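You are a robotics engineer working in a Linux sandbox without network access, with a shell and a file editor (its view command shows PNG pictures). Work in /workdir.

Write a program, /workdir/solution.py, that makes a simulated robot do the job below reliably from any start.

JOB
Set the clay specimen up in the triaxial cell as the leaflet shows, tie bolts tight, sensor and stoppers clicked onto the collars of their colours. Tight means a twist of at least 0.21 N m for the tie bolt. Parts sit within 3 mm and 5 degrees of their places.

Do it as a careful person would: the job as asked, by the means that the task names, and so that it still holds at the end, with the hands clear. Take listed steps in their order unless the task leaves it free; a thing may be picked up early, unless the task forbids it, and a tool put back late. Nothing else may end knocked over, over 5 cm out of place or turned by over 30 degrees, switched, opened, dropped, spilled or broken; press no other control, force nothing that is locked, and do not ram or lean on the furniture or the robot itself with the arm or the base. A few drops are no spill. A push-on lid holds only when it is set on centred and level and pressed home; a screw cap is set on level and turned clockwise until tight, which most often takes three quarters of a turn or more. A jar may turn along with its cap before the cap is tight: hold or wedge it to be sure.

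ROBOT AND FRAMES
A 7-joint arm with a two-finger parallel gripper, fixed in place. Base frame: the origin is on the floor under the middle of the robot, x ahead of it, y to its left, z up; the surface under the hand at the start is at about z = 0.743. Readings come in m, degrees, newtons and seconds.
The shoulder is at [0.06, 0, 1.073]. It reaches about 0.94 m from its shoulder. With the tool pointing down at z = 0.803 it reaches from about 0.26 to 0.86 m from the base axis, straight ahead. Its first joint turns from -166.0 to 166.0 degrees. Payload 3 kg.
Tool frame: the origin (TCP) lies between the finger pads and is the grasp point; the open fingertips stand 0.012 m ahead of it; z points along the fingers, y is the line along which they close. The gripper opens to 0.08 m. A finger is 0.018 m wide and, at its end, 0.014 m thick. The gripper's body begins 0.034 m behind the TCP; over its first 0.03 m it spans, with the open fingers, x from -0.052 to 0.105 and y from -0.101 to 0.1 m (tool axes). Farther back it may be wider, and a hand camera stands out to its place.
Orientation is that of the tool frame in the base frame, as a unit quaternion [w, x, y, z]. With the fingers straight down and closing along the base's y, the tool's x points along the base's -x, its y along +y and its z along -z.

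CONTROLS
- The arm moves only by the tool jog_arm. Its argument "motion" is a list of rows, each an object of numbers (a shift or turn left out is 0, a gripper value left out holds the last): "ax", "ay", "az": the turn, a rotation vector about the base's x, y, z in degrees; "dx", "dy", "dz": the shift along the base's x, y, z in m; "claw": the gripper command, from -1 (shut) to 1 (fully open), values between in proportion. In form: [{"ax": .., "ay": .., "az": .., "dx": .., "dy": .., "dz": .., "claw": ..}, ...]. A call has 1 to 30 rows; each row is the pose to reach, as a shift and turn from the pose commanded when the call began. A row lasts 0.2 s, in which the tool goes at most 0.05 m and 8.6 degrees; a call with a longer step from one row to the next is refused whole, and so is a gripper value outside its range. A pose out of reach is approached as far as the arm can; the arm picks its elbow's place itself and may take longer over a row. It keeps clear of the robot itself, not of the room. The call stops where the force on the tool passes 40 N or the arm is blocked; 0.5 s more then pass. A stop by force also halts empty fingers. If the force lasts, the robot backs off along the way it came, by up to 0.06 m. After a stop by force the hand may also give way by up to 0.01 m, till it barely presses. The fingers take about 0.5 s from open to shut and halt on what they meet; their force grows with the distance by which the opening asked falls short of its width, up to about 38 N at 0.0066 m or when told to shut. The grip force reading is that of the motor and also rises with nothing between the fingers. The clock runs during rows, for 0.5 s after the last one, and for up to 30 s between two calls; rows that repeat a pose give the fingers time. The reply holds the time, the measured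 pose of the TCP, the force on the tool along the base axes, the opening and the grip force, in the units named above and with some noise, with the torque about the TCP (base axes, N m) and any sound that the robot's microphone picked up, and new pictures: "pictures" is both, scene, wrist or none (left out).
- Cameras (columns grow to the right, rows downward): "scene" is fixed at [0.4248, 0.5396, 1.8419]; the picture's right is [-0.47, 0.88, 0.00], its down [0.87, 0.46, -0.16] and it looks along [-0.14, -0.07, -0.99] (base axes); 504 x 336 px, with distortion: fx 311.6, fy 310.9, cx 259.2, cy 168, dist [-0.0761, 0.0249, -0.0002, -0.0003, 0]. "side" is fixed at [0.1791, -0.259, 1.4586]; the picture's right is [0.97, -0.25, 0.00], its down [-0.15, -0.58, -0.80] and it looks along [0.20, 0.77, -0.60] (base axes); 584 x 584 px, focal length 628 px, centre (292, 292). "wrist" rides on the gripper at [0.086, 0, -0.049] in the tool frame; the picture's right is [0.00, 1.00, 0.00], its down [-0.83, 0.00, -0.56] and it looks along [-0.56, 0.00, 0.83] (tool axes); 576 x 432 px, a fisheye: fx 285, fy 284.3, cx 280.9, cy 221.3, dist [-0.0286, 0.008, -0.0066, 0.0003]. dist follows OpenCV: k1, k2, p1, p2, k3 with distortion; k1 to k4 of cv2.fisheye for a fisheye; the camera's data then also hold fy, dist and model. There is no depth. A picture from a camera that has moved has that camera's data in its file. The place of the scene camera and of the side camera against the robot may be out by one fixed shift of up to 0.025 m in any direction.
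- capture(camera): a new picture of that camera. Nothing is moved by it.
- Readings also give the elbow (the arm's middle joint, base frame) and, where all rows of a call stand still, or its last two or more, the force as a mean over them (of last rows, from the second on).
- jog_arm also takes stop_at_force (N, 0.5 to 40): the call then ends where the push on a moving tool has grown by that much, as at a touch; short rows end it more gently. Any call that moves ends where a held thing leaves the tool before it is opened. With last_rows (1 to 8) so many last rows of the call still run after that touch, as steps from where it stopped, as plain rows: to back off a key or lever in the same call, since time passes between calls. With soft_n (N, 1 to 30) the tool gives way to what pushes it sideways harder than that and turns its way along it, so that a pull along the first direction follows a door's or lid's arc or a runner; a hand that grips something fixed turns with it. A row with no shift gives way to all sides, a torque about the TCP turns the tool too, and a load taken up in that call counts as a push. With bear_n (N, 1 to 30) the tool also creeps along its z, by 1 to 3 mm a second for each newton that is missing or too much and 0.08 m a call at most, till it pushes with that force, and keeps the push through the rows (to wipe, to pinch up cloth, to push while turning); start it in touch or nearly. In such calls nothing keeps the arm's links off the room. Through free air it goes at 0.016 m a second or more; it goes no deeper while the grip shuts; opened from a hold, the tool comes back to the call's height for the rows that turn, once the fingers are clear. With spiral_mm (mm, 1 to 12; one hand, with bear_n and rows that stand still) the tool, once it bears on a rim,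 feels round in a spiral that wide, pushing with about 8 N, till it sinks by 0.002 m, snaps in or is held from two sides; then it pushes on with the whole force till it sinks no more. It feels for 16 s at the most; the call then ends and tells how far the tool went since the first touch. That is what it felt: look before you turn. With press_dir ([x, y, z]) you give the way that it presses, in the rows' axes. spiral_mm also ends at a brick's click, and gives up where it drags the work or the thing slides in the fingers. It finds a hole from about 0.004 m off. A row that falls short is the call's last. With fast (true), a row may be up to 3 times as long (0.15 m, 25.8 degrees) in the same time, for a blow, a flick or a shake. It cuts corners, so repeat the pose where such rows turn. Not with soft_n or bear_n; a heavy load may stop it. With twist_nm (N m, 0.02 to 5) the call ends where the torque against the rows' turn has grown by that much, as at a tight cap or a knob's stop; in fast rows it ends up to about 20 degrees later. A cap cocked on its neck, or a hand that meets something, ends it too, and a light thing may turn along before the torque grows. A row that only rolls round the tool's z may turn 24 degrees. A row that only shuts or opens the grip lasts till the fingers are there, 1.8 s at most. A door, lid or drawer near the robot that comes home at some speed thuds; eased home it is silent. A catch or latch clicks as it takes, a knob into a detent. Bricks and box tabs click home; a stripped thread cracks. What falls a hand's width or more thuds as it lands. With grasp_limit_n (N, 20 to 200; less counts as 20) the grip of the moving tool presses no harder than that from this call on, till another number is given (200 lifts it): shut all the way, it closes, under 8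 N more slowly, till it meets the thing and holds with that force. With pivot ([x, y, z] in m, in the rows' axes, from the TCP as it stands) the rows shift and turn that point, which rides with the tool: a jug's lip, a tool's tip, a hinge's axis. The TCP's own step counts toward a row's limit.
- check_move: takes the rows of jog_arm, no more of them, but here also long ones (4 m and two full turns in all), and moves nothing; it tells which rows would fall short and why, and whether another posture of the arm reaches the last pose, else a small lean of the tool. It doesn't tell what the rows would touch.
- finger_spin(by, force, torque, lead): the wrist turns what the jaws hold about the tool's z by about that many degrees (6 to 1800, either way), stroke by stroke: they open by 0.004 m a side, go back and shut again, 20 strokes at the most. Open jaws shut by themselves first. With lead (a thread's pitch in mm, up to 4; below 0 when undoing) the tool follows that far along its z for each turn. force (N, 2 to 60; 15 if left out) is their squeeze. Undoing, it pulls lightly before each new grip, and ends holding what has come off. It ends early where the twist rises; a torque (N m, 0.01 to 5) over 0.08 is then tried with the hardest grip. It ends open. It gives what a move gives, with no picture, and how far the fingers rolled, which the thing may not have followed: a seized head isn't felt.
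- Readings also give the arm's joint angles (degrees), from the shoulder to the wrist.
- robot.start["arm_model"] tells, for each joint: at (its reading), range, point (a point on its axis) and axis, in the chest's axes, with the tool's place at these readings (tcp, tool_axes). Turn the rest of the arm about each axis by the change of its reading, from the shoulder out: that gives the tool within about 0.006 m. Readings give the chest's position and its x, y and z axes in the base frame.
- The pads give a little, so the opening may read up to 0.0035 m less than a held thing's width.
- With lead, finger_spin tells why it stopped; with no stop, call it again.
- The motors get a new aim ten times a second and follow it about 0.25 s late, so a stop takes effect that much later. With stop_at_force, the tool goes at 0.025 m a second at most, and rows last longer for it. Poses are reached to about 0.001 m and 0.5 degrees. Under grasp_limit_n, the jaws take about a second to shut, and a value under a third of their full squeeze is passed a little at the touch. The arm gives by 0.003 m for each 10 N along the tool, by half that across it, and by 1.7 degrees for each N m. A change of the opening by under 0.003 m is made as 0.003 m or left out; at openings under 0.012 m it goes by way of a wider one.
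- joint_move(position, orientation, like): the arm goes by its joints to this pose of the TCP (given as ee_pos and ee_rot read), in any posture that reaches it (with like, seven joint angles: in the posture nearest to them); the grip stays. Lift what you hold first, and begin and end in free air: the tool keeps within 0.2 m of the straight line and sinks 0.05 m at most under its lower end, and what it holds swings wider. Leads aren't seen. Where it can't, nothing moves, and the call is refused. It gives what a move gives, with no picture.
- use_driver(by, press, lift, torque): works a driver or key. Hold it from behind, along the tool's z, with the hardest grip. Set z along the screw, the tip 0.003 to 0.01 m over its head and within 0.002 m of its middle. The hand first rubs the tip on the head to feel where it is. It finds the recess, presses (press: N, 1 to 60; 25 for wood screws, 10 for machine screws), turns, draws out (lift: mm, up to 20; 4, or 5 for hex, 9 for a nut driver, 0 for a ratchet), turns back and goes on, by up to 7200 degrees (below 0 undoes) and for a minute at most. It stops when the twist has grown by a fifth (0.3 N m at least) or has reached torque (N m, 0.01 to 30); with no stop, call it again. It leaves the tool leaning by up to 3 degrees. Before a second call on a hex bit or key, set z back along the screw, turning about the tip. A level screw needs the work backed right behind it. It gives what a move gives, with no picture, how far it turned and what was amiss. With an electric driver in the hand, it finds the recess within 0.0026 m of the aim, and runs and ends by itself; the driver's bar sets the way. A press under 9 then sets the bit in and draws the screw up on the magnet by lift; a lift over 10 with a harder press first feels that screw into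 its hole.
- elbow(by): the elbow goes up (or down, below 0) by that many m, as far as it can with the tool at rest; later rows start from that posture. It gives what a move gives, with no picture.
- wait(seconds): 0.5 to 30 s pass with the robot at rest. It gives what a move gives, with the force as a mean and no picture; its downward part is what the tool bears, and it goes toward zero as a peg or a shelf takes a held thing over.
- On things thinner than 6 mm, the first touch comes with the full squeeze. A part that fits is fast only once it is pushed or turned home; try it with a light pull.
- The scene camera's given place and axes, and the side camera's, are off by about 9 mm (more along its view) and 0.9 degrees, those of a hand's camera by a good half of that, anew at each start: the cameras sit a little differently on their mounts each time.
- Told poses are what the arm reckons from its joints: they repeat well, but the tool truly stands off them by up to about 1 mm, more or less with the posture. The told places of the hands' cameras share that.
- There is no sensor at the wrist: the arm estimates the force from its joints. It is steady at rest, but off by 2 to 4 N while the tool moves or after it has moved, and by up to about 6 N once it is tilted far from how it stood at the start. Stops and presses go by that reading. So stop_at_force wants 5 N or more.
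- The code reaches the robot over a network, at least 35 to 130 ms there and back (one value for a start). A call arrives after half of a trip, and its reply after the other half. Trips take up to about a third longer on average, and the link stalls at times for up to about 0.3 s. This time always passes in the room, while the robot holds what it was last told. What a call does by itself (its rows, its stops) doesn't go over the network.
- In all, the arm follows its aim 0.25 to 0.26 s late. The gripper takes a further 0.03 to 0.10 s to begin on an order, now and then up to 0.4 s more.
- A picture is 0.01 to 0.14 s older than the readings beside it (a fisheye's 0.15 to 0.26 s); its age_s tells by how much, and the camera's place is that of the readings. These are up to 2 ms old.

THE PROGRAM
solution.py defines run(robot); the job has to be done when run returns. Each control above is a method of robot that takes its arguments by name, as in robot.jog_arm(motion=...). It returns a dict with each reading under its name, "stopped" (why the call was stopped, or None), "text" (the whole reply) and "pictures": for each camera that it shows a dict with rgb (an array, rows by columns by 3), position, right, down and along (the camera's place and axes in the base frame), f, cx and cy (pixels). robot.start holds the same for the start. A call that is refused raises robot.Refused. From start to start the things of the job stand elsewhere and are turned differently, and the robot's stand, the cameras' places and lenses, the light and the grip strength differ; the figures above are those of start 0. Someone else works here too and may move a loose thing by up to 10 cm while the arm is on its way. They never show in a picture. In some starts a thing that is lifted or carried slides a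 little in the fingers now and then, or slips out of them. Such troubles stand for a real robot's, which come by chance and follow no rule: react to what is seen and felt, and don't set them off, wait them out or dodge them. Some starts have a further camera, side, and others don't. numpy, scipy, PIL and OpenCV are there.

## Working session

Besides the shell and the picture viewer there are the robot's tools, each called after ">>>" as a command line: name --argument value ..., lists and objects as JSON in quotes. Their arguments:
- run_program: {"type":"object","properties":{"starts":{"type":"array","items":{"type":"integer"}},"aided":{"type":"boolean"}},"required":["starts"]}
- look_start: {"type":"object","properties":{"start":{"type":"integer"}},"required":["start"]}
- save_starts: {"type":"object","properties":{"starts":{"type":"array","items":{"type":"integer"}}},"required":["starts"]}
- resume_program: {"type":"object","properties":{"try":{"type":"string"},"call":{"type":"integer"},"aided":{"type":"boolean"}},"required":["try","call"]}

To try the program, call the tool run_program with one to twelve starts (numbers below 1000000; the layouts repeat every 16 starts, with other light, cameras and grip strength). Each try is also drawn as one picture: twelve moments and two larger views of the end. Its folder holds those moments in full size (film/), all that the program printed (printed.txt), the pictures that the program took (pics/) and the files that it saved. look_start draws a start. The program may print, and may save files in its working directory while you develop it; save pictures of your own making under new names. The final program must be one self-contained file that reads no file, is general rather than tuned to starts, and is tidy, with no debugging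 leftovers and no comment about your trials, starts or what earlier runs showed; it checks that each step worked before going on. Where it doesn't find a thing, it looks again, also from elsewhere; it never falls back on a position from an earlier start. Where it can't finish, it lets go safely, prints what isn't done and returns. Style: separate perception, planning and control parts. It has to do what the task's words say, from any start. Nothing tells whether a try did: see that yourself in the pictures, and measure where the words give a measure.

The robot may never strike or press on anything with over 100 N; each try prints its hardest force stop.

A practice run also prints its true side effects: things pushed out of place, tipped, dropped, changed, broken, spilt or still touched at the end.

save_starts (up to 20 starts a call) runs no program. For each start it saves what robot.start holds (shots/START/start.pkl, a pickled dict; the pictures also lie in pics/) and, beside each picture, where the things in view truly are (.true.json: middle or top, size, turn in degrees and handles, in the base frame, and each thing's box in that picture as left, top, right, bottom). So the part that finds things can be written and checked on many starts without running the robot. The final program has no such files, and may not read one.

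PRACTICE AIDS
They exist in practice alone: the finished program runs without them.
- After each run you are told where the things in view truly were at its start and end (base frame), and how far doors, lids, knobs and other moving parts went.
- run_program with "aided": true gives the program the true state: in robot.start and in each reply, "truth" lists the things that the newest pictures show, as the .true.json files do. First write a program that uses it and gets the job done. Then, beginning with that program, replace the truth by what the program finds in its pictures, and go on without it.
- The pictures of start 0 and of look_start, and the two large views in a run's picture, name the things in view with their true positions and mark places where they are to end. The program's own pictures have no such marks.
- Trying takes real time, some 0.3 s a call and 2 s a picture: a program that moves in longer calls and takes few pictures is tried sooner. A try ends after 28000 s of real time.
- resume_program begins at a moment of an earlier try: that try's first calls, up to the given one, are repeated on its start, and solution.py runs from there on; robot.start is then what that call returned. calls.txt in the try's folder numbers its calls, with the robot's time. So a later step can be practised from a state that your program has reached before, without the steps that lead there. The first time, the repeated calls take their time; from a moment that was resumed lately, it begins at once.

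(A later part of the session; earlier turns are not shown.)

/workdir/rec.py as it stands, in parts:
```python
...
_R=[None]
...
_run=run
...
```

>>> run_program --starts '[0,1,2,3,4,5,6,7,8,9,10,11]' --aided true

```text
start 0: the program crashed; ended at 134 s after 52 calls; force stops 0; side effects: none; picture: runs/017_start0/film.png
truly, at the start (base frame, m): porous disc middle [0.556, 0.432, 0.768], turned 51.0 degrees; clay specimen middle [0.083, 0.642, 0.781], turned 117.0 degrees; porous disc middle [0.614, 0.384, 0.768], turned 51.0 degrees; top platen middle [0.005, 0.747, 0.751], turned 106.0 degrees; cell wall middle [0.208, 0.68, 0.808], turned -30.0 degrees; cell head middle [0.118, 0.816, 0.764], turned -39.0 degrees; loading piston middle [0.384, 0.214, 0.787], turned 72.0 degrees; steel ball middle [0.669, 0.34, 0.775], turned 51.0 degrees; tie bolt middle [0.617, 0.466, 0.841], turned 51.0 degrees; tie bolt middle [0.664, 0.428, 0.841], turned 51.0 degrees; tie bolt middle [0.71, 0.39, 0.841], turned 51.0 degrees; blue stopper middle [0.226, 0.442, 0.754], turned -19.0 degrees; pressure sensor middle [0.316, 0.36, 0.754], turned -45.0 degrees; red stopper middle [0.157, 0.548, 0.754], turned 16.0 degrees; cell base middle [0.35, 0.548, 0.766], turned -50.0 degrees
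truly, at the end (base frame, m): porous disc middle [0.556, 0.432, 0.768], turned 51.0 degrees; clay specimen middle [0.083, 0.642, 0.781], turned 117.0 degrees; porous disc middle [0.614, 0.384, 0.768], turned 51.0 degrees; top platen middle [0.005, 0.747, 0.751], turned 106.0 degrees; cell wall middle [0.208, 0.68, 0.808], turned -30.0 degrees; cell head middle [0.118, 0.816, 0.764], turned -39.0 degrees; loading piston middle [0.384, 0.214, 0.787], turned 72.0 degrees; steel ball middle [0.669, 0.34, 0.775], turned 51.0 degrees; tie bolt middle [0.617, 0.466, 0.841], turned 51.0 degrees; tie bolt middle [0.664, 0.428, 0.841], turned 51.0 degrees; tie bolt middle [0.71, 0.39, 0.841], turned 51.0 degrees; blue stopper middle [0.226, 0.442, 0.754], turned -19.0 degrees; pressure sensor middle [0.316, 0.36, 0.754], turned -45.0 degrees; red stopper middle [0.157, 0.548, 0.754], turned 16.0 degrees; parts holder middle [0.64, 0.4, 0.765], turned -39.0 degrees; cell base middle [0.35, 0.548, 0.766], turned -50.0 degrees
real 403 cpu 67
Traceback (most recent call last):
  File "solution.py", line 2034, in run
    try: _run(_R[0])
         ~~~~^^^^^^^
  File "solution.py", line 2001, in run
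    stage()
    ~~~~~^^
  File "solution.py", line 1982, in do
    action()
    ~~~~~~^^
  File "solution.py", line 1925, in set_in
    self.fetch(part)
    ~~~~~~~~~~^^^^^^
  File "solution.py", line 1844, in fetch
    self.pick(part, stance, grasp)
    ~~~~~~~~~^^^^^^^^^^^^^^^^^^^^^
  File "solution.py", line 1828, in pick
    note("pick", part.name, None, grasp, stance.joints.round())
    ~~~~^^^^^^^^^^^^^^^^^^^^^^^^^^^^^^^^^^^^^^^^^^^^^^^^^^^^^^^
  File "solution.py", line 2029, in note
    _R[0]._w('note',{},(kind,name,T,rest,_tm.process_time()))
    ~~~~~~~~^^^^^^^^^^^^^^^^^^^^^^^^^^^^^^^^^^^^^^^^^^^^^^^^^
  File "solution.py", line 2018, in _w
    _pk.dump((name,kw,r),s._f); s._f.flush()
    ~~~~~~~~^^^^^^^^^^^^^^^^^^
_pickle.PicklingError: Can't pickle <class '<run_path>.Grasp'>: import of module '<run_path>' failed

start 1: the program crashed; ended at 137 s after 57 calls; force stops 0; side effects: none; picture: runs/017_start1/film.png
truly, at the start (base frame, m): porous disc middle [0.746, -0.217, 0.757], turned -11.0 degrees; clay specimen middle [0.599, 0.224, 0.77], turned 172.0 degrees; porous disc middle [0.732, -0.29, 0.757], turned -11.0 degrees; top platen middle [0.844, 0.339, 0.74], turned -160.0 degrees; cell wall middle [0.784, 0.209, 0.797], turned 156.0 degrees; cell head middle [0.64, 0.355, 0.753], turned 91.0 degrees; loading piston middle [0.513, -0.183, 0.777], turned 55.0 degrees; steel ball middle [0.718, -0.359, 0.764], turned -11.0 degrees; tie bolt middle [0.805, -0.254, 0.83], turned -11.0 degrees; tie bolt middle [0.794, -0.313, 0.83], turned -11.0 degrees; tie bolt middle [0.782, -0.372, 0.83], turned -11.0 degrees; blue stopper middle [0.54, -0.006, 0.743], turned 63.0 degrees; pressure sensor middle [0.496, -0.266, 0.743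], turned 0.0 degrees; red stopper middle [0.661, -0.172, 0.743], turned 151.0 degrees
truly, at the end (base frame, m): porous disc middle [0.746, -0.217, 0.757], turned -11.0 degrees; clay specimen middle [0.599, 0.224, 0.77], turned 172.0 degrees; porous disc middle [0.732, -0.29, 0.757], turned -11.0 degrees; top platen middle [0.844, 0.339, 0.74], turned -160.0 degrees; cell wall middle [0.784, 0.209, 0.797], turned 156.0 degrees; cell head middle [0.64, 0.355, 0.753], turned 91.0 degrees; loading piston middle [0.513, -0.183, 0.777], turned 55.0 degrees; steel ball middle [0.718, -0.359, 0.764], turned -11.0 degrees; tie bolt middle [0.805, -0.254, 0.83], turned -11.0 degrees; tie bolt middle [0.794, -0.313, 0.83], turned -11.0 degrees; tie bolt middle [0.782, -0.372, 0.83], turned -11.0 degrees; blue stopper middle [0.54, -0.006, 0.743], turned 63.0 degrees; pressure sensor middle [0.496, -0.266, 0.743], turned 0.0 degrees; red stopper middle [0.661, -0.172, 0.743], turned 151.0 degrees; parts holder middle [0.758, -0.306, 0.755], turned -101.0 degrees; cell base middle [0.713, 0.025, 0.755], turned -97.0 degrees
real 396 cpu 66
Traceback (most recent call last):
  File "solution.py", line 2034, in run
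    try: _run(_R[0])
         ~~~~^^^^^^^
  File "solution.py", line 2001, in run
    stage()
    ~~~~~^^
  File "solution.py", line 1982, in do
    action()
    ~~~~~~^^
  File "solution.py", line 1925, in set_in
    self.fetch(part)
    ~~~~~~~~~~^^^^^^
  File "solution.py", line 1844, in fetch
    self.pick(part, stance, grasp)
    ~~~~~~~~~^^^^^^^^^^^^^^^^^^^^^
  File "solution.py", line 1828, in pick
    note("pick", part.name, None, grasp, stance.joints.round())
    ~~~~^^^^^^^^^^^^^^^^^^^^^^^^^^^^^^^^^^^^^^^^^^^^^^^^^^^^^^^
  File "solution.py", line 2029, in note
    _R[0]._w('note',{},(kind,name,T,rest,_tm.process_time()))
    ~~~~~~~~^^^^^^^^^^^^^^^^^^^^^^^^^^^^^^^^^^^^^^^^^^^^^^^^^
  File "solution.py", line 2018, in _w
    _pk.dump((name,kw,r),s._f); s._f.flush()
    ~~~~~~~~^^^^^^^^^^^^^^^^^^
_pickle.PicklingError: Can't pickle <class '<run_path>.Grasp'>: import of module '<run_path>' failed

start 2: the program ran to its end; ended at 973 s after 400 calls; force stops 0; side effects: none; picture: runs/017_start2/film.png
truly, at the start (base frame, m): porous disc middle [0.672, 0.273, 0.756], turned 8.0 degrees; clay specimen middle [0.393, 0.783, 0.769], turned -135.0 degrees; porous disc middle [0.682, 0.199, 0.756], turned 8.0 degrees; top platen middle [0.375, 0.533, 0.739], turned -112.0 degrees; cell wall middle [0.46, 0.64, 0.796], turned -129.0 degrees; cell head middle [0.254, 0.734, 0.752], turned 23.0 degrees; loading piston middle [0.723, 0.062, 0.786], turned 116.0 degrees; steel ball middle [0.691, 0.129, 0.764], turned 8.0 degrees; tie bolt middle [0.74, 0.257, 0.829], turned 8.0 degrees; tie bolt middle [0.748, 0.197, 0.829], turned 8.0 degrees; tie bolt middle [0.756, 0.138, 0.829], turned 8.0 degrees; blue stopper middle [0.477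, 0.31, 0.742], turned -85.0 degrees; pressure sensor middle [0.536, 0.346, 0.742], turned -151.0 degrees; red stopper middle [0.534, 0.188, 0.742], turned 43.0 degrees
truly, at the end (base frame, m): porous disc middle [0.672, 0.273, 0.756], turned 8.0 degrees; clay specimen middle [0.393, 0.783, 0.769], turned -135.0 degrees; porous disc middle [0.682, 0.199, 0.756], turned 8.0 degrees; top platen middle [0.375, 0.533, 0.739], turned -112.0 degrees; cell wall middle [0.46, 0.64, 0.796], turned -129.0 degrees; cell head middle [0.254, 0.734, 0.752], turned 23.0 degrees; loading piston middle [0.723, 0.062, 0.786], turned 116.0 degrees; steel ball middle [0.691, 0.129, 0.764], turned 8.0 degrees; tie bolt middle [0.74, 0.257, 0.829], turned 8.0 degrees; tie bolt middle [0.748, 0.197, 0.829], turned 8.0 degrees; tie bolt middle [0.756, 0.138, 0.829], turned 8.0 degrees; blue stopper middle [0.477, 0.31, 0.742], turned -85.0 degrees; pressure sensor middle [0.536, 0.346, 0.742], turned -151.0 degrees; red stopper middle [0.534, 0.188, 0.742], turned 43.0 degrees; cell base middle [0.56, 0.49, 0.754], turned -57.0 degrees; leaflet middle [0.722, 0.677, 0.864], turned -58.0 degrees
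Setback while trying to find the parts: the loading piston was not found.
Setback while trying to find the parts: the blue stopper was not found.
Setback while trying to find the parts: the blue stopper was not found.
Setback while trying to find the parts: the blue stopper was not found.
Setback while trying to find the parts: the top platen had left its place.
Setback while trying to find the parts: the blue stopper was not found.
Setback while trying to find the parts: the blue stopper had left its place.
Setback while trying to find the parts: the cell base had left its place.
Gave up: 8 tries to find the parts failed.
Not done: find the parts; set the lower porous disc in; set the clay specimen in; set the upper porous disc in; set the top platen in; set the cell wall in; set the cell head in; set the tie bolt 1 in; set the tie bolt 2 in; set the tie bolt 3 in; tighten tie bolt 1 to 0.25 N m; tighten tie bolt 2 to 0.25 N m; tighten tie bolt 3 to 0.25 N m; tighten tie bolt 1 to 0.38 N m; tighten tie bolt 2 to 0.38 N m; tighten tie bolt 3 to 0.38 N m; set the loading piston in; set the steel ball in; set the blue stopper in; set the pressure sensor in; set the red stopper in.
real 1097 cpu 411

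start 3: the program crashed; ended at 158 s after 66 calls; force stops 0; side effects: none; picture: runs/017_start3/film.png
truly, at the start (base frame, m): porous disc middle [0.565, 0.464, 0.771], turned 40.0 degrees; clay specimen middle [0.274, 0.433, 0.783], turned 114.0 degrees; porous disc middle [0.613, 0.407, 0.771], turned 40.0 degrees; top platen middle [0.203, 0.649, 0.753], turned -148.0 degrees; cell wall middle [0.265, 0.731, 0.81], turned -135.0 degrees; cell head middle [0.114, 0.84, 0.766], turned -143.0 degrees; loading piston middle [0.428, 0.413, 0.79], turned 75.0 degrees; steel ball middle [0.658, 0.353, 0.778], turned 40.0 degrees; tie bolt middle [0.631, 0.487, 0.844], turned 40.0 degrees; tie bolt middle [0.67, 0.441, 0.844], turned 40.0 degrees; tie bolt middle [0.708, 0.395, 0.844], turned 40.0 degrees; blue stopper middle [0.455, 0.342, 0.756], turned 55.0 degrees; pressure sensor middle [0.362, 0.311, 0.756], turned 167.0 degrees; red stopper middle [0.481, 0.204, 0.756], turned 83.0 degrees
truly, at the end (base frame, m): porous disc middle [0.565, 0.464, 0.771], turned 40.0 degrees; clay specimen middle [0.274, 0.433, 0.783], turned 114.0 degrees; porous disc middle [0.613, 0.407, 0.771], turned 40.0 degrees; top platen middle [0.203, 0.649, 0.753], turned -148.0 degrees; cell wall middle [0.265, 0.731, 0.81], turned -135.0 degrees; cell head middle [0.114, 0.84, 0.766], turned -143.0 degrees; loading piston middle [0.428, 0.413, 0.79], turned 75.0 degrees; steel ball middle [0.658, 0.353, 0.778], turned 40.0 degrees; tie bolt middle [0.631, 0.487, 0.844], turned 40.0 degrees; tie bolt middle [0.67, 0.441, 0.844], turned 40.0 degrees; tie bolt middle [0.708, 0.395, 0.844], turned 40.0 degrees; blue stopper middle [0.455, 0.342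, 0.756], turned 55.0 degrees; pressure sensor middle [0.362, 0.311, 0.756], turned 167.0 degrees; red stopper middle [0.481, 0.204, 0.756], turned 83.0 degrees; parts holder middle [0.641, 0.417, 0.768], turned -50.0 degrees; cell base middle [0.362, 0.569, 0.768], turned -47.0 degrees
real 401 cpu 65
Traceback (most recent call last):
  File "solution.py", line 2034, in run
    try: _run(_R[0])
         ~~~~^^^^^^^
  File "solution.py", line 2001, in run
    stage()
    ~~~~~^^
  File "solution.py", line 1982, in do
    action()
    ~~~~~~^^
  File "solution.py", line 1925, in set_in
    self.fetch(part)
    ~~~~~~~~~~^^^^^^
  File "solution.py", line 1844, in fetch
    self.pick(part, stance, grasp)
    ~~~~~~~~~^^^^^^^^^^^^^^^^^^^^^
  File "solution.py", line 1828, in pick
    note("pick", part.name, None, grasp, stance.joints.round())
    ~~~~^^^^^^^^^^^^^^^^^^^^^^^^^^^^^^^^^^^^^^^^^^^^^^^^^^^^^^^
  File "solution.py", line 2029, in note
    _R[0]._w('note',{},(kind,name,T,rest,_tm.process_time()))
    ~~~~~~~~^^^^^^^^^^^^^^^^^^^^^^^^^^^^^^^^^^^^^^^^^^^^^^^^^
  File "solution.py", line 2018, in _w
    _pk.dump((name,kw,r),s._f); s._f.flush()
    ~~~~~~~~^^^^^^^^^^^^^^^^^^
_pickle.PicklingError: Can't pickle <class '<run_path>.Grasp'>: import of module '<run_path>' failed

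start 4: the program crashed; ended at 148 s after 57 calls; force stops 0; side effects: none; picture: runs/017_start4/film.png
truly, at the start (base frame, m): porous disc middle [0.591, 0.495, 0.765], turned 46.0 degrees; clay specimen middle [0.194, 0.739, 0.777], turned 139.0 degrees; porous disc middle [0.645, 0.443, 0.765], turned 46.0 degrees; top platen middle [0.379, 0.42, 0.747], turned 32.0 degrees; cell wall middle [0.311, 0.785, 0.804], turned 59.0 degrees; cell head middle [0.028, 0.827, 0.76], turned 133.0 degrees; loading piston middle [0.473, 0.471, 0.784], turned -1.0 degrees; steel ball middle [0.696, 0.394, 0.772], turned 46.0 degrees; tie bolt middle [0.655, 0.525, 0.838], turned 46.0 degrees; tie bolt middle [0.698, 0.483, 0.838], turned 46.0 degrees; tie bolt middle [0.741, 0.441, 0.838], turned 46.0 degrees; blue stopper middle [0.476, 0.539, 0.75], turned 113.0 degrees; pressure sensor middle [0.462, 0.33, 0.75], turned 118.0 degrees; red stopper middle [0.326, 0.503, 0.75], turned 0.0 degrees
truly, at the end (base frame, m): porous disc middle [0.591, 0.495, 0.765], turned 46.0 degrees; clay specimen middle [0.194, 0.739, 0.777], turned 139.0 degrees; porous disc middle [0.645, 0.443, 0.765], turned 46.0 degrees; top platen middle [0.379, 0.42, 0.747], turned 32.0 degrees; cell wall middle [0.311, 0.785, 0.804], turned 59.0 degrees; cell head middle [0.028, 0.827, 0.76], turned 133.0 degrees; loading piston middle [0.473, 0.471, 0.784], turned -1.0 degrees; steel ball middle [0.696, 0.394, 0.772], turned 46.0 degrees; tie bolt middle [0.655, 0.525, 0.838], turned 46.0 degrees; tie bolt middle [0.698, 0.483, 0.838], turned 46.0 degrees; tie bolt middle [0.741, 0.441, 0.838], turned 46.0 degrees; blue stopper middle [0.476, 0.539, 0.75], turned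 113.0 degrees; pressure sensor middle [0.462, 0.33, 0.75], turned 118.0 degrees; red stopper middle [0.326, 0.503, 0.75], turned 0.0 degrees; parts holder middle [0.672, 0.456, 0.762], turned -44.0 degrees; cell base middle [0.397, 0.642, 0.762], turned -45.0 degrees
real 403 cpu 65
Traceback (most recent call last):
  File "solution.py", line 2034, in run
    try: _run(_R[0])
         ~~~~^^^^^^^
  File "solution.py", line 2001, in run
    stage()
    ~~~~~^^
  File "solution.py", line 1982, in do
    action()
    ~~~~~~^^
  File "solution.py", line 1925, in set_in
    self.fetch(part)
    ~~~~~~~~~~^^^^^^
  File "solution.py", line 1844, in fetch
    self.pick(part, stance, grasp)
    ~~~~~~~~~^^^^^^^^^^^^^^^^^^^^^
  File "solution.py", line 1828, in pick
    note("pick", part.name, None, grasp, stance.joints.round())
    ~~~~^^^^^^^^^^^^^^^^^^^^^^^^^^^^^^^^^^^^^^^^^^^^^^^^^^^^^^^
  File "solution.py", line 2029, in note
    _R[0]._w('note',{},(kind,name,T,rest,_tm.process_time()))
    ~~~~~~~~^^^^^^^^^^^^^^^^^^^^^^^^^^^^^^^^^^^^^^^^^^^^^^^^^
  File "solution.py", line 2018, in _w
    _pk.dump((name,kw,r),s._f); s._f.flush()
    ~~~~~~~~^^^^^^^^^^^^^^^^^^
_pickle.PicklingError: Can't pickle <class '<run_path>.Grasp'>: import of module '<run_path>' failed

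start 5: the program crashed; ended at 141 s after 56 calls; force stops 0; side effects: none; picture: runs/017_start5/film.png
truly, at the start (base frame, m): porous disc middle [0.45, 0.587, 0.763], turned 60.0 degrees; clay specimen middle [-0.117, 0.62, 0.775], turned -64.0 degrees; porous disc middle [0.515, 0.55, 0.763], turned 60.0 degrees; top platen middle [0.007, 0.563, 0.745], turned 133.0 degrees; cell wall middle [0.117, 0.748, 0.802], turned 145.0 degrees; cell head middle [-0.046, 0.772, 0.758], turned -50.0 degrees; loading piston middle [0.253, 0.366, 0.782], turned 62.0 degrees; steel ball middle [0.576, 0.515, 0.77], turned 60.0 degrees; tie bolt middle [0.504, 0.631, 0.836], turned 60.0 degrees; tie bolt middle [0.556, 0.601, 0.836], turned 60.0 degrees; tie bolt middle [0.608, 0.572, 0.836], turned 60.0 degrees; blue stopper middle [0.47, 0.344, 0.748], turned 55.0 degrees; pressure sensor middle [0.182, 0.475, 0.748], turned -158.0 degrees; red stopper middle [0.405, 0.484, 0.748], turned -100.0 degrees; cell base middle [0.222, 0.626, 0.76], turned -32.0 degrees; parts holder middle [0.538, 0.569, 0.76], turned -30.0 degrees
truly, at the end (base frame, m): porous disc middle [0.45, 0.587, 0.763], turned 60.0 degrees; clay specimen middle [-0.117, 0.62, 0.775], turned -64.0 degrees; porous disc middle [0.515, 0.55, 0.763], turned 60.0 degrees; top platen middle [0.007, 0.563, 0.745], turned 133.0 degrees; cell wall middle [0.117, 0.748, 0.802], turned 145.0 degrees; cell head middle [-0.046, 0.772, 0.758], turned -50.0 degrees; loading piston middle [0.253, 0.366, 0.782], turned 62.0 degrees; steel ball middle [0.576, 0.515, 0.77], turned 60.0 degrees; tie bolt middle [0.504, 0.631, 0.836], turned 60.0 degrees; tie bolt middle [0.556, 0.601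, 0.836], turned 60.0 degrees; tie bolt middle [0.608, 0.572, 0.836], turned 60.0 degrees; blue stopper middle [0.47, 0.344, 0.748], turned 55.0 degrees; pressure sensor middle [0.182, 0.475, 0.748], turned -158.0 degrees; red stopper middle [0.405, 0.484, 0.748], turned -100.0 degrees; parts holder middle [0.538, 0.569, 0.76], turned -30.0 degrees; cell base middle [0.222, 0.626, 0.76], turned -32.0 degrees
real 376 cpu 61
Traceback (most recent call last):
  File "solution.py", line 2034, in run
    try: _run(_R[0])
         ~~~~^^^^^^^
  File "solution.py", line 2001, in run
    stage()
    ~~~~~^^
  File "solution.py", line 1982, in do
    action()
    ~~~~~~^^
  File "solution.py", line 1925, in set_in
    self.fetch(part)
    ~~~~~~~~~~^^^^^^
  File "solution.py", line 1844, in fetch
    self.pick(part, stance, grasp)
    ~~~~~~~~~^^^^^^^^^^^^^^^^^^^^^
  File "solution.py", line 1828, in pick
    note("pick", part.name, None, grasp, stance.joints.round())
    ~~~~^^^^^^^^^^^^^^^^^^^^^^^^^^^^^^^^^^^^^^^^^^^^^^^^^^^^^^^
  File "solution.py", line 2029, in note
    _R[0]._w('note',{},(kind,name,T,rest,_tm.process_time()))
    ~~~~~~~~^^^^^^^^^^^^^^^^^^^^^^^^^^^^^^^^^^^^^^^^^^^^^^^^^
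  File "solution.py", line 2018, in _w
    _pk.dump((name,kw,r),s._f); s._f.flush()
    ~~~~~~~~^^^^^^^^^^^^^^^^^^
_pickle.PicklingError: Can't pickle <class '<run_path>.Grasp'>: import of module '<run_path>' failed

start 6: the program crashed; ended at 156 s after 64 calls; force stops 0; side effects: none; picture: runs/017_start6/film.png
truly, at the start (base frame, m): porous disc middle [0.506, -0.443, 0.774], turned -33.0 degrees; clay specimen middle [0.412, -0.317, 0.787], turned 30.0 degrees; porous disc middle [0.465, -0.506, 0.774], turned -33.0 degrees; top platen middle [0.743, 0.106, 0.757], turned -164.0 degrees; cell wall middle [0.925, 0.02, 0.814], turned 49.0 degrees; cell head middle [0.72, -0.064, 0.77], turned -92.0 degrees; loading piston middle [0.38, -0.382, 0.793], turned -47.0 degrees; steel ball middle [0.426, -0.565, 0.781], turned -33.0 degrees; tie bolt middle [0.546, -0.5, 0.847], turned -33.0 degrees; tie bolt middle [0.513, -0.55, 0.847], turned -33.0 degrees; tie bolt middle [0.481, -0.6, 0.847], turned -33.0 degrees; blue stopper middle [0.576, -0.351, 0.76], turned -49.0 degrees; pressure sensor middle [0.438, -0.196, 0.76], turned 24.0 degrees; red stopper middle [0.49, -0.132, 0.76], turned 19.0 degrees
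truly, at the end (base frame, m): porous disc middle [0.506, -0.443, 0.774], turned -33.0 degrees; clay specimen middle [0.412, -0.317, 0.787], turned 30.0 degrees; porous disc middle [0.465, -0.506, 0.774], turned -33.0 degrees; top platen middle [0.743, 0.106, 0.757], turned -164.0 degrees; cell wall middle [0.925, 0.02, 0.814], turned 49.0 degrees; cell head middle [0.72, -0.064, 0.77], turned -92.0 degrees; loading piston middle [0.38, -0.382, 0.793], turned -47.0 degrees; steel ball middle [0.426, -0.565, 0.781], turned -33.0 degrees; tie bolt middle [0.546, -0.5, 0.847], turned -33.0 degrees; tie bolt middle [0.513, -0.55, 0.847], turned -33.0 degrees; tie bolt middle [0.481, -0.6, 0.847], turned -33.0 degrees; blue stopper middle [0.576, -0.351, 0.76], turned -49.0 degrees; pressure sensor middle [0.438, -0.196, 0.76], turned 24.0 degrees; red stopper middle [0.49, -0.132, 0.76], turned 19.0 degrees; parts holder middle [0.483, -0.53, 0.771], turned -123.0 degrees; cell base middle [0.621, -0.238, 0.772], turned -122.0 degrees
real 404 cpu 67
Traceback (most recent call last):
  File "solution.py", line 2034, in run
    try: _run(_R[0])
         ~~~~^^^^^^^
  File "solution.py", line 2001, in run
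    stage()
    ~~~~~^^
  File "solution.py", line 1982, in do
    action()
    ~~~~~~^^
  File "solution.py", line 1925, in set_in
    self.fetch(part)
    ~~~~~~~~~~^^^^^^
  File "solution.py", line 1844, in fetch
    self.pick(part, stance, grasp)
    ~~~~~~~~~^^^^^^^^^^^^^^^^^^^^^
  File "solution.py", line 1828, in pick
    note("pick", part.name, None, grasp, stance.joints.round())
    ~~~~^^^^^^^^^^^^^^^^^^^^^^^^^^^^^^^^^^^^^^^^^^^^^^^^^^^^^^^
  File "solution.py", line 2029, in note
    _R[0]._w('note',{},(kind,name,T,rest,_tm.process_time()))
    ~~~~~~~~^^^^^^^^^^^^^^^^^^^^^^^^^^^^^^^^^^^^^^^^^^^^^^^^^
  File "solution.py", line 2018, in _w
    _pk.dump((name,kw,r),s._f); s._f.flush()
    ~~~~~~~~^^^^^^^^^^^^^^^^^^
_pickle.PicklingError: Can't pickle <class '<run_path>.Grasp'>: import of module '<run_path>' failed

start 7: the program crashed; ended at 169 s after 74 calls; force stops 0; side effects: none; picture: runs/017_start7/film.png
truly, at the start (base frame, m): porous disc middle [0.567, 0.302, 0.759], turned 37.0 degrees; clay specimen middle [0.208, 0.571, 0.772], turned 5.0 degrees; porous disc middle [0.613, 0.243, 0.759], turned 37.0 degrees; top platen middle [0.437, 0.287, 0.742], turned 47.0 degrees; cell wall middle [0.395, 0.682, 0.799], turned 123.0 degrees; cell head middle [0.237, 0.749, 0.755], turned 39.0 degrees; loading piston middle [0.806, 0.312, 0.778], turned 73.0 degrees; steel ball middle [0.655, 0.187, 0.766], turned 37.0 degrees; tie bolt middle [0.634, 0.322, 0.832], turned 37.0 degrees; tie bolt middle [0.671, 0.274, 0.832], turned 38.0 degrees; tie bolt middle [0.707, 0.227, 0.832], turned 37.0 degrees; blue stopper middle [0.294, 0.372, 0.745], turned 13.0 degrees; pressure sensor middle [0.474, 0.112, 0.745], turned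 -175.0 degrees; red stopper middle [0.444, 0.181, 0.745], turned -34.0 degrees; cell base middle [0.428, 0.483, 0.757], turned -57.0 degrees
truly, at the end (base frame, m): porous disc middle [0.567, 0.302, 0.759], turned 37.0 degrees; clay specimen middle [0.208, 0.571, 0.772], turned 5.0 degrees; porous disc middle [0.613, 0.243, 0.759], turned 37.0 degrees; top platen middle [0.437, 0.287, 0.742], turned 47.0 degrees; cell wall middle [0.395, 0.682, 0.799], turned 123.0 degrees; cell head middle [0.237, 0.749, 0.755], turned 39.0 degrees; loading piston middle [0.806, 0.312, 0.778], turned 73.0 degrees; steel ball middle [0.655, 0.187, 0.766], turned 37.0 degrees; tie bolt middle [0.634, 0.322, 0.832], turned 37.0 degrees; tie bolt middle [0.671, 0.274, 0.832], turned 38.0 degrees; tie bolt middle [0.707, 0.227, 0.832], turned 37.0 degrees; blue stopper middle [0.294, 0.372, 0.745], turned 13.0 degrees; pressure sensor middle [0.474, 0.112, 0.745], turned -175.0 degrees; red stopper middle [0.444, 0.181, 0.745], turned -34.0 degrees; parts holder middle [0.641, 0.252, 0.756], turned -53.0 degrees; cell base middle [0.428, 0.483, 0.757], turned -57.0 degrees
real 424 cpu 70
Traceback (most recent call last):
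  File "solution.py", line 2034, in run
    try: _run(_R[0])
         ~~~~^^^^^^^
  File "solution.py", line 2001, in run
    stage()
    ~~~~~^^
  File "solution.py", line 1982, in do
    action()
    ~~~~~~^^
  File "solution.py", line 1925, in set_in
    self.fetch(part)
    ~~~~~~~~~~^^^^^^
  File "solution.py", line 1844, in fetch
    self.pick(part, stance, grasp)
    ~~~~~~~~~^^^^^^^^^^^^^^^^^^^^^
  File "solution.py", line 1828, in pick
    note("pick", part.name, None, grasp, stance.joints.round())
    ~~~~^^^^^^^^^^^^^^^^^^^^^^^^^^^^^^^^^^^^^^^^^^^^^^^^^^^^^^^
  File "solution.py", line 2029, in note
    _R[0]._w('note',{},(kind,name,T,rest,_tm.process_time()))
    ~~~~~~~~^^^^^^^^^^^^^^^^^^^^^^^^^^^^^^^^^^^^^^^^^^^^^^^^^
  File "solution.py", line 2018, in _w
    _pk.dump((name,kw,r),s._f); s._f.flush()
    ~~~~~~~~^^^^^^^^^^^^^^^^^^
_pickle.PicklingError: Can't pickle <class '<run_path>.Grasp'>: import of module '<run_path>' failed

start 8: the program crashed; ended at 148 s after 58 calls; force stops 0; side effects: none; picture: runs/017_start8/film.png
truly, at the start (base frame, m): porous disc middle [0.58, 0.484, 0.762], turned 43.0 degrees; clay specimen middle [0.155, 0.564, 0.775], turned -145.0 degrees; porous disc middle [0.631, 0.428, 0.762], turned 43.0 degrees; top platen middle [0.109, 0.62, 0.745], turned 157.0 degrees; cell wall middle [0.233, 0.684, 0.802], turned -78.0 degrees; cell head middle [0.105, 0.83, 0.758], turned 17.0 degrees; loading piston middle [0.26, 0.467, 0.781], turned 43.0 degrees; steel ball middle [0.678, 0.377, 0.769], turned 43.0 degrees; tie bolt middle [0.645, 0.509, 0.835], turned 43.0 degrees; tie bolt middle [0.686, 0.465, 0.835], turned 43.0 degrees; tie bolt middle [0.726, 0.421, 0.835], turned 43.0 degrees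; blue stopper middle [0.478, 0.238, 0.748], turned -6.0 degrees; pressure sensor middle [0.392, 0.294, 0.748], turned -169.0 degrees; red stopper middle [0.377, 0.418, 0.748], turned 95.0 degrees
truly, at the end (base frame, m): porous disc middle [0.58, 0.484, 0.762], turned 43.0 degrees; clay specimen middle [0.155, 0.564, 0.775], turned -145.0 degrees; porous disc middle [0.631, 0.428, 0.762], turned 43.0 degrees; top platen middle [0.109, 0.62, 0.745], turned 157.0 degrees; cell wall middle [0.233, 0.684, 0.802], turned -78.0 degrees; cell head middle [0.105, 0.83, 0.758], turned 17.0 degrees; loading piston middle [0.26, 0.467, 0.781], turned 43.0 degrees; steel ball middle [0.678, 0.377, 0.769], turned 43.0 degrees; tie bolt middle [0.645, 0.509, 0.835], turned 43.0 degrees; tie bolt middle [0.686, 0.465, 0.835], turned 43.0 degrees; tie bolt middle [0.726, 0.421, 0.835], turned 43.0 degrees; blue stopper middle [0.478, 0.238, 0.748], turned -6.0 degrees; pressure sensor middle [0.392, 0.294, 0.748], turned -169.0 degrees; red stopper middle [0.377, 0.418, 0.748], turned 95.0 degrees; parts holder middle [0.658, 0.44, 0.759], turned -47.0 degrees; cell base middle [0.356, 0.571, 0.76], turned -50.0 degrees
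real 392 cpu 63
Traceback (most recent call last):
  File "solution.py", line 2034, in run
    try: _run(_R[0])
         ~~~~^^^^^^^
  File "solution.py", line 2001, in run
    stage()
    ~~~~~^^
  File "solution.py", line 1982, in do
    action()
    ~~~~~~^^
  File "solution.py", line 1925, in set_in
    self.fetch(part)
    ~~~~~~~~~~^^^^^^
  File "solution.py", line 1844, in fetch
    self.pick(part, stance, grasp)
    ~~~~~~~~~^^^^^^^^^^^^^^^^^^^^^
  File "solution.py", line 1828, in pick
    note("pick", part.name, None, grasp, stance.joints.round())
    ~~~~^^^^^^^^^^^^^^^^^^^^^^^^^^^^^^^^^^^^^^^^^^^^^^^^^^^^^^^
  File "solution.py", line 2029, in note
    _R[0]._w('note',{},(kind,name,T,rest,_tm.process_time()))
    ~~~~~~~~^^^^^^^^^^^^^^^^^^^^^^^^^^^^^^^^^^^^^^^^^^^^^^^^^
  File "solution.py", line 2018, in _w
    _pk.dump((name,kw,r),s._f); s._f.flush()
    ~~~~~~~~^^^^^^^^^^^^^^^^^^
_pickle.PicklingError: Can't pickle <class '<run_path>.Grasp'>: import of module '<run_path>' failed

start 9: the program crashed; ended at 174 s after 70 calls; force stops 0; side effects: none; picture: runs/017_start9/film.png
truly, at the start (base frame, m): porous disc middle [0.625, 0.519, 0.775], turned 20.0 degrees; clay specimen middle [0.322, 0.778, 0.788], turned -51.0 degrees; porous disc middle [0.651, 0.449, 0.775], turned 20.0 degrees; top platen middle [0.106, 0.636, 0.758], turned 151.0 degrees; cell wall middle [0.246, 0.691, 0.815], turned 43.0 degrees; cell head middle [0.152, 0.834, 0.771], turned -13.0 degrees; loading piston middle [0.545, 0.592, 0.794], turned 21.0 degrees; steel ball middle [0.676, 0.383, 0.782], turned 20.0 degrees; tie bolt middle [0.695, 0.518, 0.848], turned 20.0 degrees; tie bolt middle [0.716, 0.462, 0.848], turned 20.0 degrees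; tie bolt middle [0.737, 0.406, 0.848], turned 20.0 degrees; blue stopper middle [0.443, 0.34, 0.761], turned -146.0 degrees; pressure sensor middle [0.614, 0.277, 0.761], turned -97.0 degrees; red stopper middle [0.214, 0.513, 0.761], turned 66.0 degrees
truly, at the end (base frame, m): porous disc middle [0.625, 0.519, 0.775], turned 20.0 degrees; clay specimen middle [0.322, 0.778, 0.788], turned -51.0 degrees; porous disc middle [0.651, 0.449, 0.775], turned 20.0 degrees; top platen middle [0.106, 0.636, 0.758], turned 151.0 degrees; cell wall middle [0.246, 0.691, 0.815], turned 43.0 degrees; cell head middle [0.152, 0.834, 0.771], turned -13.0 degrees; loading piston middle [0.545, 0.592, 0.794], turned 21.0 degrees; steel ball middle [0.676, 0.383, 0.782], turned 20.0 degrees; tie bolt middle [0.695, 0.518, 0.848], turned 20.0 degrees; tie bolt middle [0.716, 0.462, 0.848], turned 20.0 degrees; tie bolt middle [0.737, 0.406, 0.848], turned 20.0 degrees; blue stopper middle [0.443, 0.34, 0.761], turned -146.0 degrees; pressure sensor middle [0.614, 0.277, 0.761], turned -97.0 degrees; red stopper middle [0.214, 0.513, 0.761], turned 66.0 degrees; parts holder middle [0.681, 0.449, 0.772], turned -70.0 degrees; cell base middle [0.386, 0.602, 0.773], turned -45.0 degrees
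real 406 cpu 66
Traceback (most recent call last):
  File "solution.py", line 2034, in run
    try: _run(_R[0])
         ~~~~^^^^^^^
  File "solution.py", line 2001, in run
    stage()
    ~~~~~^^
  File "solution.py", line 1982, in do
    action()
    ~~~~~~^^
  File "solution.py", line 1925, in set_in
    self.fetch(part)
    ~~~~~~~~~~^^^^^^
  File "solution.py", line 1844, in fetch
    self.pick(part, stance, grasp)
    ~~~~~~~~~^^^^^^^^^^^^^^^^^^^^^
  File "solution.py", line 1828, in pick
    note("pick", part.name, None, grasp, stance.joints.round())
    ~~~~^^^^^^^^^^^^^^^^^^^^^^^^^^^^^^^^^^^^^^^^^^^^^^^^^^^^^^^
  File "solution.py", line 2029, in note
    _R[0]._w('note',{},(kind,name,T,rest,_tm.process_time()))
    ~~~~~~~~^^^^^^^^^^^^^^^^^^^^^^^^^^^^^^^^^^^^^^^^^^^^^^^^^
  File "solution.py", line 2018, in _w
    _pk.dump((name,kw,r),s._f); s._f.flush()
    ~~~~~~~~^^^^^^^^^^^^^^^^^^
_pickle.PicklingError: Can't pickle <class '<run_path>.Grasp'>: import of module '<run_path>' failed

start 10: the program crashed; ended at 148 s after 62 calls; force stops 0; side effects: none; picture: runs/017_start10/film.png
truly, at the start (base frame, m): porous disc middle [0.628, -0.214, 0.775], turned -29.0 degrees; clay specimen middle [0.586, 0.099, 0.788], turned 26.0 degrees; porous disc middle [0.592, -0.28, 0.775], turned -29.0 degrees; top platen middle [0.668, 0.233, 0.758], turned 82.0 degrees; cell wall middle [0.808, 0.135, 0.815], turned 78.0 degrees; cell head middle [0.873, 0.279, 0.771], turned -126.0 degrees; loading piston middle [0.502, -0.283, 0.794], turned 90.0 degrees; steel ball middle [0.558, -0.341, 0.782], turned -29.0 degrees; tie bolt middle [0.673, -0.268, 0.848], turned -29.0 degrees; tie bolt middle [0.643, -0.32, 0.848], turned -29.0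 degrees; tie bolt middle [0.615, -0.373, 0.848], turned -29.0 degrees; blue stopper middle [0.526, -0.204, 0.761], turned 174.0 degrees; pressure sensor middle [0.452, -0.111, 0.761], turned -78.0 degrees; red stopper middle [0.528, -0.048, 0.761], turned -169.0 degrees; cell base middle [0.693, -0.059, 0.773], turned -120.0 degrees
truly, at the end (base frame, m): porous disc middle [0.628, -0.214, 0.775], turned -29.0 degrees; clay specimen middle [0.586, 0.099, 0.788], turned 26.0 degrees; porous disc middle [0.592, -0.28, 0.775], turned -29.0 degrees; top platen middle [0.668, 0.233, 0.758], turned 82.0 degrees; cell wall middle [0.808, 0.135, 0.815], turned 78.0 degrees; cell head middle [0.873, 0.279, 0.771], turned -126.0 degrees; loading piston middle [0.502, -0.283, 0.794], turned 90.0 degrees; steel ball middle [0.558, -0.341, 0.782], turned -29.0 degrees; tie bolt middle [0.673, -0.268, 0.848], turned -29.0 degrees; tie bolt middle [0.643, -0.32, 0.848], turned -29.0 degrees; tie bolt middle [0.615, -0.373, 0.848], turned -29.0 degrees; blue stopper middle [0.526, -0.204, 0.761], turned 174.0 degrees; pressure sensor middle [0.452, -0.111, 0.761], turned -78.0 degrees; red stopper middle [0.528, -0.048, 0.761], turned -169.0 degrees; parts holder middle [0.611, -0.302, 0.772], turned -119.0 degrees; cell base middle [0.693, -0.059, 0.773], turned -120.0 degrees
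real 405 cpu 66
Traceback (most recent call last):
  File "solution.py", line 2034, in run
    try: _run(_R[0])
         ~~~~^^^^^^^
  File "solution.py", line 2001, in run
    stage()
    ~~~~~^^
  File "solution.py", line 1982, in do
    action()
    ~~~~~~^^
  File "solution.py", line 1925, in set_in
    self.fetch(part)
    ~~~~~~~~~~^^^^^^
  File "solution.py", line 1844, in fetch
    self.pick(part, stance, grasp)
    ~~~~~~~~~^^^^^^^^^^^^^^^^^^^^^
  File "solution.py", line 1828, in pick
    note("pick", part.name, None, grasp, stance.joints.round())
    ~~~~^^^^^^^^^^^^^^^^^^^^^^^^^^^^^^^^^^^^^^^^^^^^^^^^^^^^^^^
  File "solution.py", line 2029, in note
    _R[0]._w('note',{},(kind,name,T,rest,_tm.process_time()))
    ~~~~~~~~^^^^^^^^^^^^^^^^^^^^^^^^^^^^^^^^^^^^^^^^^^^^^^^^^
  File "solution.py", line 2018, in _w
    _pk.dump((name,kw,r),s._f); s._f.flush()
    ~~~~~~~~^^^^^^^^^^^^^^^^^^
_pickle.PicklingError: Can't pickle <class '<run_path>.Grasp'>: import of module '<run_path>' failed

start 11: the program crashed; ended at 161 s after 67 calls; force stops 0; side effects: none; picture: runs/017_start11/film.png
truly, at the start (base frame, m): porous disc middle [0.591, 0.361, 0.755], turned 28.0 degrees; clay specimen middle [0.242, 0.497, 0.768], turned 13.0 degrees; porous disc middle [0.626, 0.295, 0.755], turned 28.0 degrees; top platen middle [0.264, 0.623, 0.738], turned -159.0 degrees; cell wall middle [0.381, 0.687, 0.795], turned 26.0 degrees; cell head middle [0.22, 0.798, 0.751], turned -81.0 degrees; loading piston middle [0.455, 0.358, 0.775], turned -88.0 degrees; steel ball middle [0.659, 0.234, 0.762], turned 28.0 degrees; tie bolt middle [0.66, 0.37, 0.828], turned 28.0 degrees; tie bolt middle [0.688, 0.317, 0.828], turned 28.0 degrees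; tie bolt middle [0.716, 0.265, 0.828], turned 28.0 degrees; blue stopper middle [0.401, 0.34, 0.741], turned 24.0 degrees; pressure sensor middle [0.535, 0.203, 0.741], turned 113.0 degrees; red stopper middle [0.533, 0.105, 0.741], turned 29.0 degrees
truly, at the end (base frame, m): porous disc middle [0.591, 0.361, 0.755], turned 28.0 degrees; clay specimen middle [0.242, 0.497, 0.768], turned 13.0 degrees; porous disc middle [0.626, 0.295, 0.755], turned 28.0 degrees; top platen middle [0.264, 0.623, 0.738], turned -159.0 degrees; cell wall middle [0.381, 0.687, 0.795], turned 26.0 degrees; cell head middle [0.22, 0.798, 0.751], turned -81.0 degrees; loading piston middle [0.455, 0.358, 0.775], turned -88.0 degrees; steel ball middle [0.659, 0.234, 0.762], turned 28.0 degrees; tie bolt middle [0.66, 0.37, 0.828], turned 28.0 degrees; tie bolt middle [0.688, 0.317, 0.828], turned 28.0 degrees; tie bolt middle [0.716, 0.265, 0.828], turned 28.0 degrees; blue stopper middle [0.401, 0.34, 0.741], turned 24.0 degrees; pressure sensor middle [0.535, 0.203, 0.741], turned 113.0 degrees; red stopper middle [0.533, 0.105, 0.741], turned 29.0 degrees; parts holder middle [0.655, 0.3, 0.753], turned -62.0 degrees; cell base middle [0.433, 0.504, 0.753], turned -60.0 degrees
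real 401 cpu 63
Traceback (most recent call last):
  File "solution.py", line 2034, in run
    try: _run(_R[0])
         ~~~~^^^^^^^
  File "solution.py", line 2001, in run
    stage()
    ~~~~~^^
  File "solution.py", line 1982, in do
    action()
    ~~~~~~^^
  File "solution.py", line 1925, in set_in
    self.fetch(part)
    ~~~~~~~~~~^^^^^^
  File "solution.py", line 1844, in fetch
    self.pick(part, stance, grasp)
    ~~~~~~~~~^^^^^^^^^^^^^^^^^^^^^
  File "solution.py", line 1828, in pick
    note("pick", part.name, None, grasp, stance.joints.round())
    ~~~~^^^^^^^^^^^^^^^^^^^^^^^^^^^^^^^^^^^^^^^^^^^^^^^^^^^^^^^
  File "solution.py", line 2029, in note
    _R[0]._w('note',{},(kind,name,T,rest,_tm.process_time()))
    ~~~~~~~~^^^^^^^^^^^^^^^^^^^^^^^^^^^^^^^^^^^^^^^^^^^^^^^^^
  File "solution.py", line 2018, in _w
    _pk.dump((name,kw,r),s._f); s._f.flush()
    ~~~~~~~~^^^^^^^^^^^^^^^^^^
_pickle.PicklingError: Can't pickle <class '<run_path>.Grasp'>: import of module '<run_path>' failed
```

```bash
cd /workdir && python3 - <<'E'
s=open('rec.py').read()
s=s.replace("(kind,name,T,rest,_tm.process_time())","(kind,name,T,tuple(str(x) if isinstance(x,Grasp) else x for x in rest),_tm.process_time())")
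s=s.replace("    try: _run(_R[0])\n","    try: _run(_R[0])\n    except Exception as e:\n        open('crash.txt','w').write(_tb.format_exc()); print('CRASH',repr(e)[:150],_tb.extract_tb(e.__traceback__)[-1].name)\n")
open('rec.py','w').write(s)
E
python3 rep.py 17:2 | grep -v watch | head -70
```

```text
== /workdir/runs/017_start2
0 t0 c0 step find the parts 
19 t31 c7 cal cell base err [ 9.   0.5 44.6] tilt 0.0/0 yaw 1.4 0.553
19 t31 c19 confirm lower porous disc err [ 2.6 -2.9 44.7] tilt 0.0/0 0.658
19 t31 c19 confirm upper porous disc err [ 9.5 -3.  44.7] tilt 0.0/0 0.729
19 t31 c19 confirm tie bolt 1 err [12.1 -1.8 44.5] tilt 1.6/1 0.875
19 t31 c19 confirm tie bolt 2 err [ 9.1 -2.2 44.5] tilt 1.9/1 0.553
19 t31 c19 confirm tie bolt 3 err [ 7.6 -1.  44.6] tilt 0.7/1 0.749
19 t31 c25 likeliest cell head err [ 2.1 -8.  44.6] tilt 0.0/0 yaw 1.7 0.778 0.262 moved [29.5  7.8  0. ] 0.0
19 t31 c26 likeliest clay specimen err [ 0.8 -4.4 44.6] tilt 0.0/0 0.791 0.266 moved [ 18.  245.1   0. ] 0.0
19 t31 c26 likeliest top platen err [ 8.  -4.3 44.6] tilt 0.0/0 0.744 0.278 moved [-107.7   80.1  -10.5] 0.0
19 t31 c28 likeliest loading piston err [10.6 -1.2 44.6] tilt 0.0/0 0.499 0.175 moved [ -97.9 -156.2   10.5] 0.0
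19 t31 c32 likeliest blue stopper err [-255.7  355.1   52.6] tilt 0.0/90 0.309 0.307 moved [ 15.2 -17.6 -10.9] 90.0
19 t31 c46 likeliest pressure sensor err [-28.  126.3  55. ] tilt 90.0/90 0.423 0.303 moved [ 224.4 -250.    21.4] 90.0
19 t31 c48 likeliest red stopper err [-12.  208.8  55. ] tilt 90.0/90 0.363 0.279 moved [-29.3 179.1  10.5] 101.8
19 t31 c51 likeliest cell wall err [ 5.2 -2.5 44.6] tilt 0.0/0 0.393 0.203 moved [-90.9 140.6 -10.5] 0.0
25 t74 c53 likeliest cell head err [ 5.2 -6.8 44.6] tilt 0.0/0 yaw 1.9 0.513 0.218 moved [19.4  2.8  0. ] 0.0
25 t74 c53 search cell head err [ 5.2 -6.8 44.6] tilt 0.0/0 yaw 1.9 0.513
32 t87 c55 likeliest clay specimen err [ 5.8 -4.8 44.6] tilt 0.0/0 0.667 0 None
32 t87 c55 search clay specimen err [ 5.8 -4.8 44.6] tilt 0.0/0 0.667
32 t87 c55 likeliest top platen err [ 8.2 -2.7 44.6] tilt 0.0/0 0.703 0.0269 moved [18.9 -4.8  0. ] 0.0
32 t87 c55 search top platen err [ 8.2 -2.7 44.6] tilt 0.0/0 0.703
42 t105 c59 likeliest loading piston err [16.  -4.2  9. ] tilt 85.5/0 0.3 0.272 moved [18.3 13.5 10.5] 4.6
42 t105 c59 search loading piston err [16.  -4.2  9. ] tilt 85.5/0 0.3
42 t105 c60 likeliest blue stopper err [-265.3  358.1   52.6] tilt 0.0/90 0.308 0.237 moved [ -3.7  12.5 -10.9] 90.0
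42 t105 c60 search blue stopper err [-265.3  358.1   52.6] tilt 0.0/90 0.308
50 t123 c61 likeliest pressure sensor err [-20.7 126.4  55. ] tilt 90.0/90 0.193 0.125 moved [100.7 -23.4  10.5] 71.6
50 t123 c61 search pressure sensor err [-20.7 126.4  55. ] tilt 90.0/90 0.193
50 t123 c62 likeliest red stopper err [-15.5 209.6  63.1] tilt 0.0/90 0.209 0 None
50 t123 c62 search red stopper err [-15.5 209.6  63.1] tilt 0.0/90 0.209
50 t123 c62 likeliest cell wall err [ 8.6 -3.7 44.6] tilt 0.0/0 0.32 0.104 moved [  0.7 -18.9  -0. ] 0.0
50 t123 c62 search cell wall err [ 8.6 -3.7 44.6] tilt 0.0/0 0.32
50 t123 c166 likeliest loading piston err [-192.7  497.5    9. ] tilt 85.5/0 0.388 0.253 moved [-236.1  482.6    5.5] 85.5
50 t123 c170 likeliest blue stopper err [-265.3  357.8   52.6] tilt 0.0/90 0.216 0.215 moved [-271.4  352.2    0. ] 0.0
50 t123 c192 likeliest pressure sensor err [-10.7 133.5  55. ] tilt 90.0/90 0.343 0.212 moved [ 302.3 -234.3   21.4] 90.0
50 t123 c194 likeliest red stopper err [-12.6 208.2  55. ] tilt 90.0/90 0.302 0.301 moved [ 15.6 221.   10.5] 80.1
57 t166 c198 likeliest loading piston err [-261.8  461.4   -1.5] tilt 85.5/0 0.186 0.171 moved [-105.4  -64.2   -0. ] 165.7
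57 t166 c198 search loading piston err [-261.8  461.4   -1.5] tilt 85.5/0 0.186
57 t166 c199 likeliest pressure sensor err [-13.8 163.9  55. ] tilt 90.0/90 0.24 0.189 moved [-33.7  64.   -0. ] 38.4
57 t166 c199 search pressure sensor err [-13.8 163.9  55. ] tilt 90.0/90 0.24
63 t183 c200 likeliest red stopper err [-11.6 208.5  55. ] tilt 90.0/90 0.28 0.225 moved [ 19.6 -19.1  10.9] 90.0
63 t183 c200 search red stopper err [-11.6 208.5  55. ] tilt 90.0/90 0.28
63 t183 c200 setback find the parts  the loading piston was not found
63 t183 c200 step find the parts 
70 t197 c214 likeliest loading piston err [-341.   439.7   34.1] tilt 0.0/0 0.331 0.273 moved [-127.8  -32.5  -16. ] 85.5
70 t197 c214 search loading piston err [-341.   439.7   34.1] tilt 0.0/0 0.331
70 t197 c216 likeliest pressure sensor err [ 4.1 -6.9 44.5] tilt 90.0/90 0.333 0.18 moved [ -20.  -119.4    0.4] 90.0
70 t197 c216 search pressure sensor err [ 4.1 -6.9 44.5] tilt 90.0/90 0.333
76 t225 c218 likeliest red stopper err [ 4.2 -7.1 44.5] tilt 90.0/90 0.337 0.283 moved [  19.3 -186.7  -10.5] 100.8
76 t225 c218 search red stopper err [ 4.2 -7.1 44.5] tilt 90.0/90 0.337
94 t254 c222 likeliest loading piston err [10.5  1.8 44.6] tilt 0.0/0 0.454 0.158 moved [ 283.4 -410.2   10.5] 0.0
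94 t254 c226 likeliest blue stopper err [-20.4 172.6  63.1] tilt 0.0/90 0.389 0.234 moved [ 250.6 -197.2   -0.4] 90.0
94 t254 c243 likeliest pressure sensor err [-3.1 -3.8 44.5] tilt 90.0/90 0.35 0.322 moved [  32.3 -117.1    0.4] 90.0
94 t254 c245 likeliest red stopper err [-12.  208.5  55. ] tilt 90.0/90 0.327 0.313 moved [-19.8 186.3  10.5] 102.2
103 t296 c249 likeliest loading piston err [11.2 82.1  9. ] tilt 85.5/0 0.375 0.323 moved [  7.2 132.6   5.5] 85.5
103 t296 c249 search loading piston err [11.2 82.1  9. ] tilt 85.5/0 0.375
111 t313 c250 likeliest blue stopper err [-13.  168.5  63.1] tilt 0.0/90 0.232 0 None
111 t313 c250 search blue stopper err [-13.  168.5  63.1] tilt 0.0/90 0.232
117 t326 c251 likeliest pressure sensor err [-6.8 -0.  44.5] tilt 90.0/90 0.326 0.0971 moved [-18.4 -36.4  10.9] 90.0
117 t326 c251 search pressure sensor err [-6.8 -0.  44.5] tilt 90.0/90 0.326
117 t326 c251 likeliest red stopper err [-19.7 214.2  63.1] tilt 0.0/90 0.202 0 None
117 t326 c251 search red stopper err [-19.7 214.2  63.1] tilt 0.0/90 0.202
117 t326 c256 likeliest blue stopper err [-23.6 174.3  63.1] tilt 0.0/90 0.395 0.268 moved [-108.9   45.    -0. ] 0.0
117 t326 c277 likeliest pressure sensor err [ 23.  427.7  70.1] tilt 0.0/90 0.312 0.298 moved [304.   54.4  10.5] 0.0
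117 t326 c279 likeliest red stopper err [ -1.5 -12.1  44.5] tilt 90.0/90 0.335 0.325 moved [ -21.9 -251.   -10.5] 169.9
123 t367 c280 likeliest blue stopper err [-12.6 167.2  63.1] tilt 0.0/90 0.218 0 None
123 t367 c280 search blue stopper err [-12.6 167.2  63.1] tilt 0.0/90 0.218
131 t381 c283 likeliest pressure sensor err [ 39.9 416.8  55. ] tilt 90.0/90 0.155 0.155 moved [28.5 16.2 10.9] 90.0
131 t381 c283 search pressure sensor err [ 39.9 416.8  55. ] tilt 90.0/90 0.155
139 t396 c285 likeliest red stopper err [ -5.3 -10.   44.5] tilt 90.0/90 0.316 0.178 moved [-11.7  14.   10.9] 90.0
```

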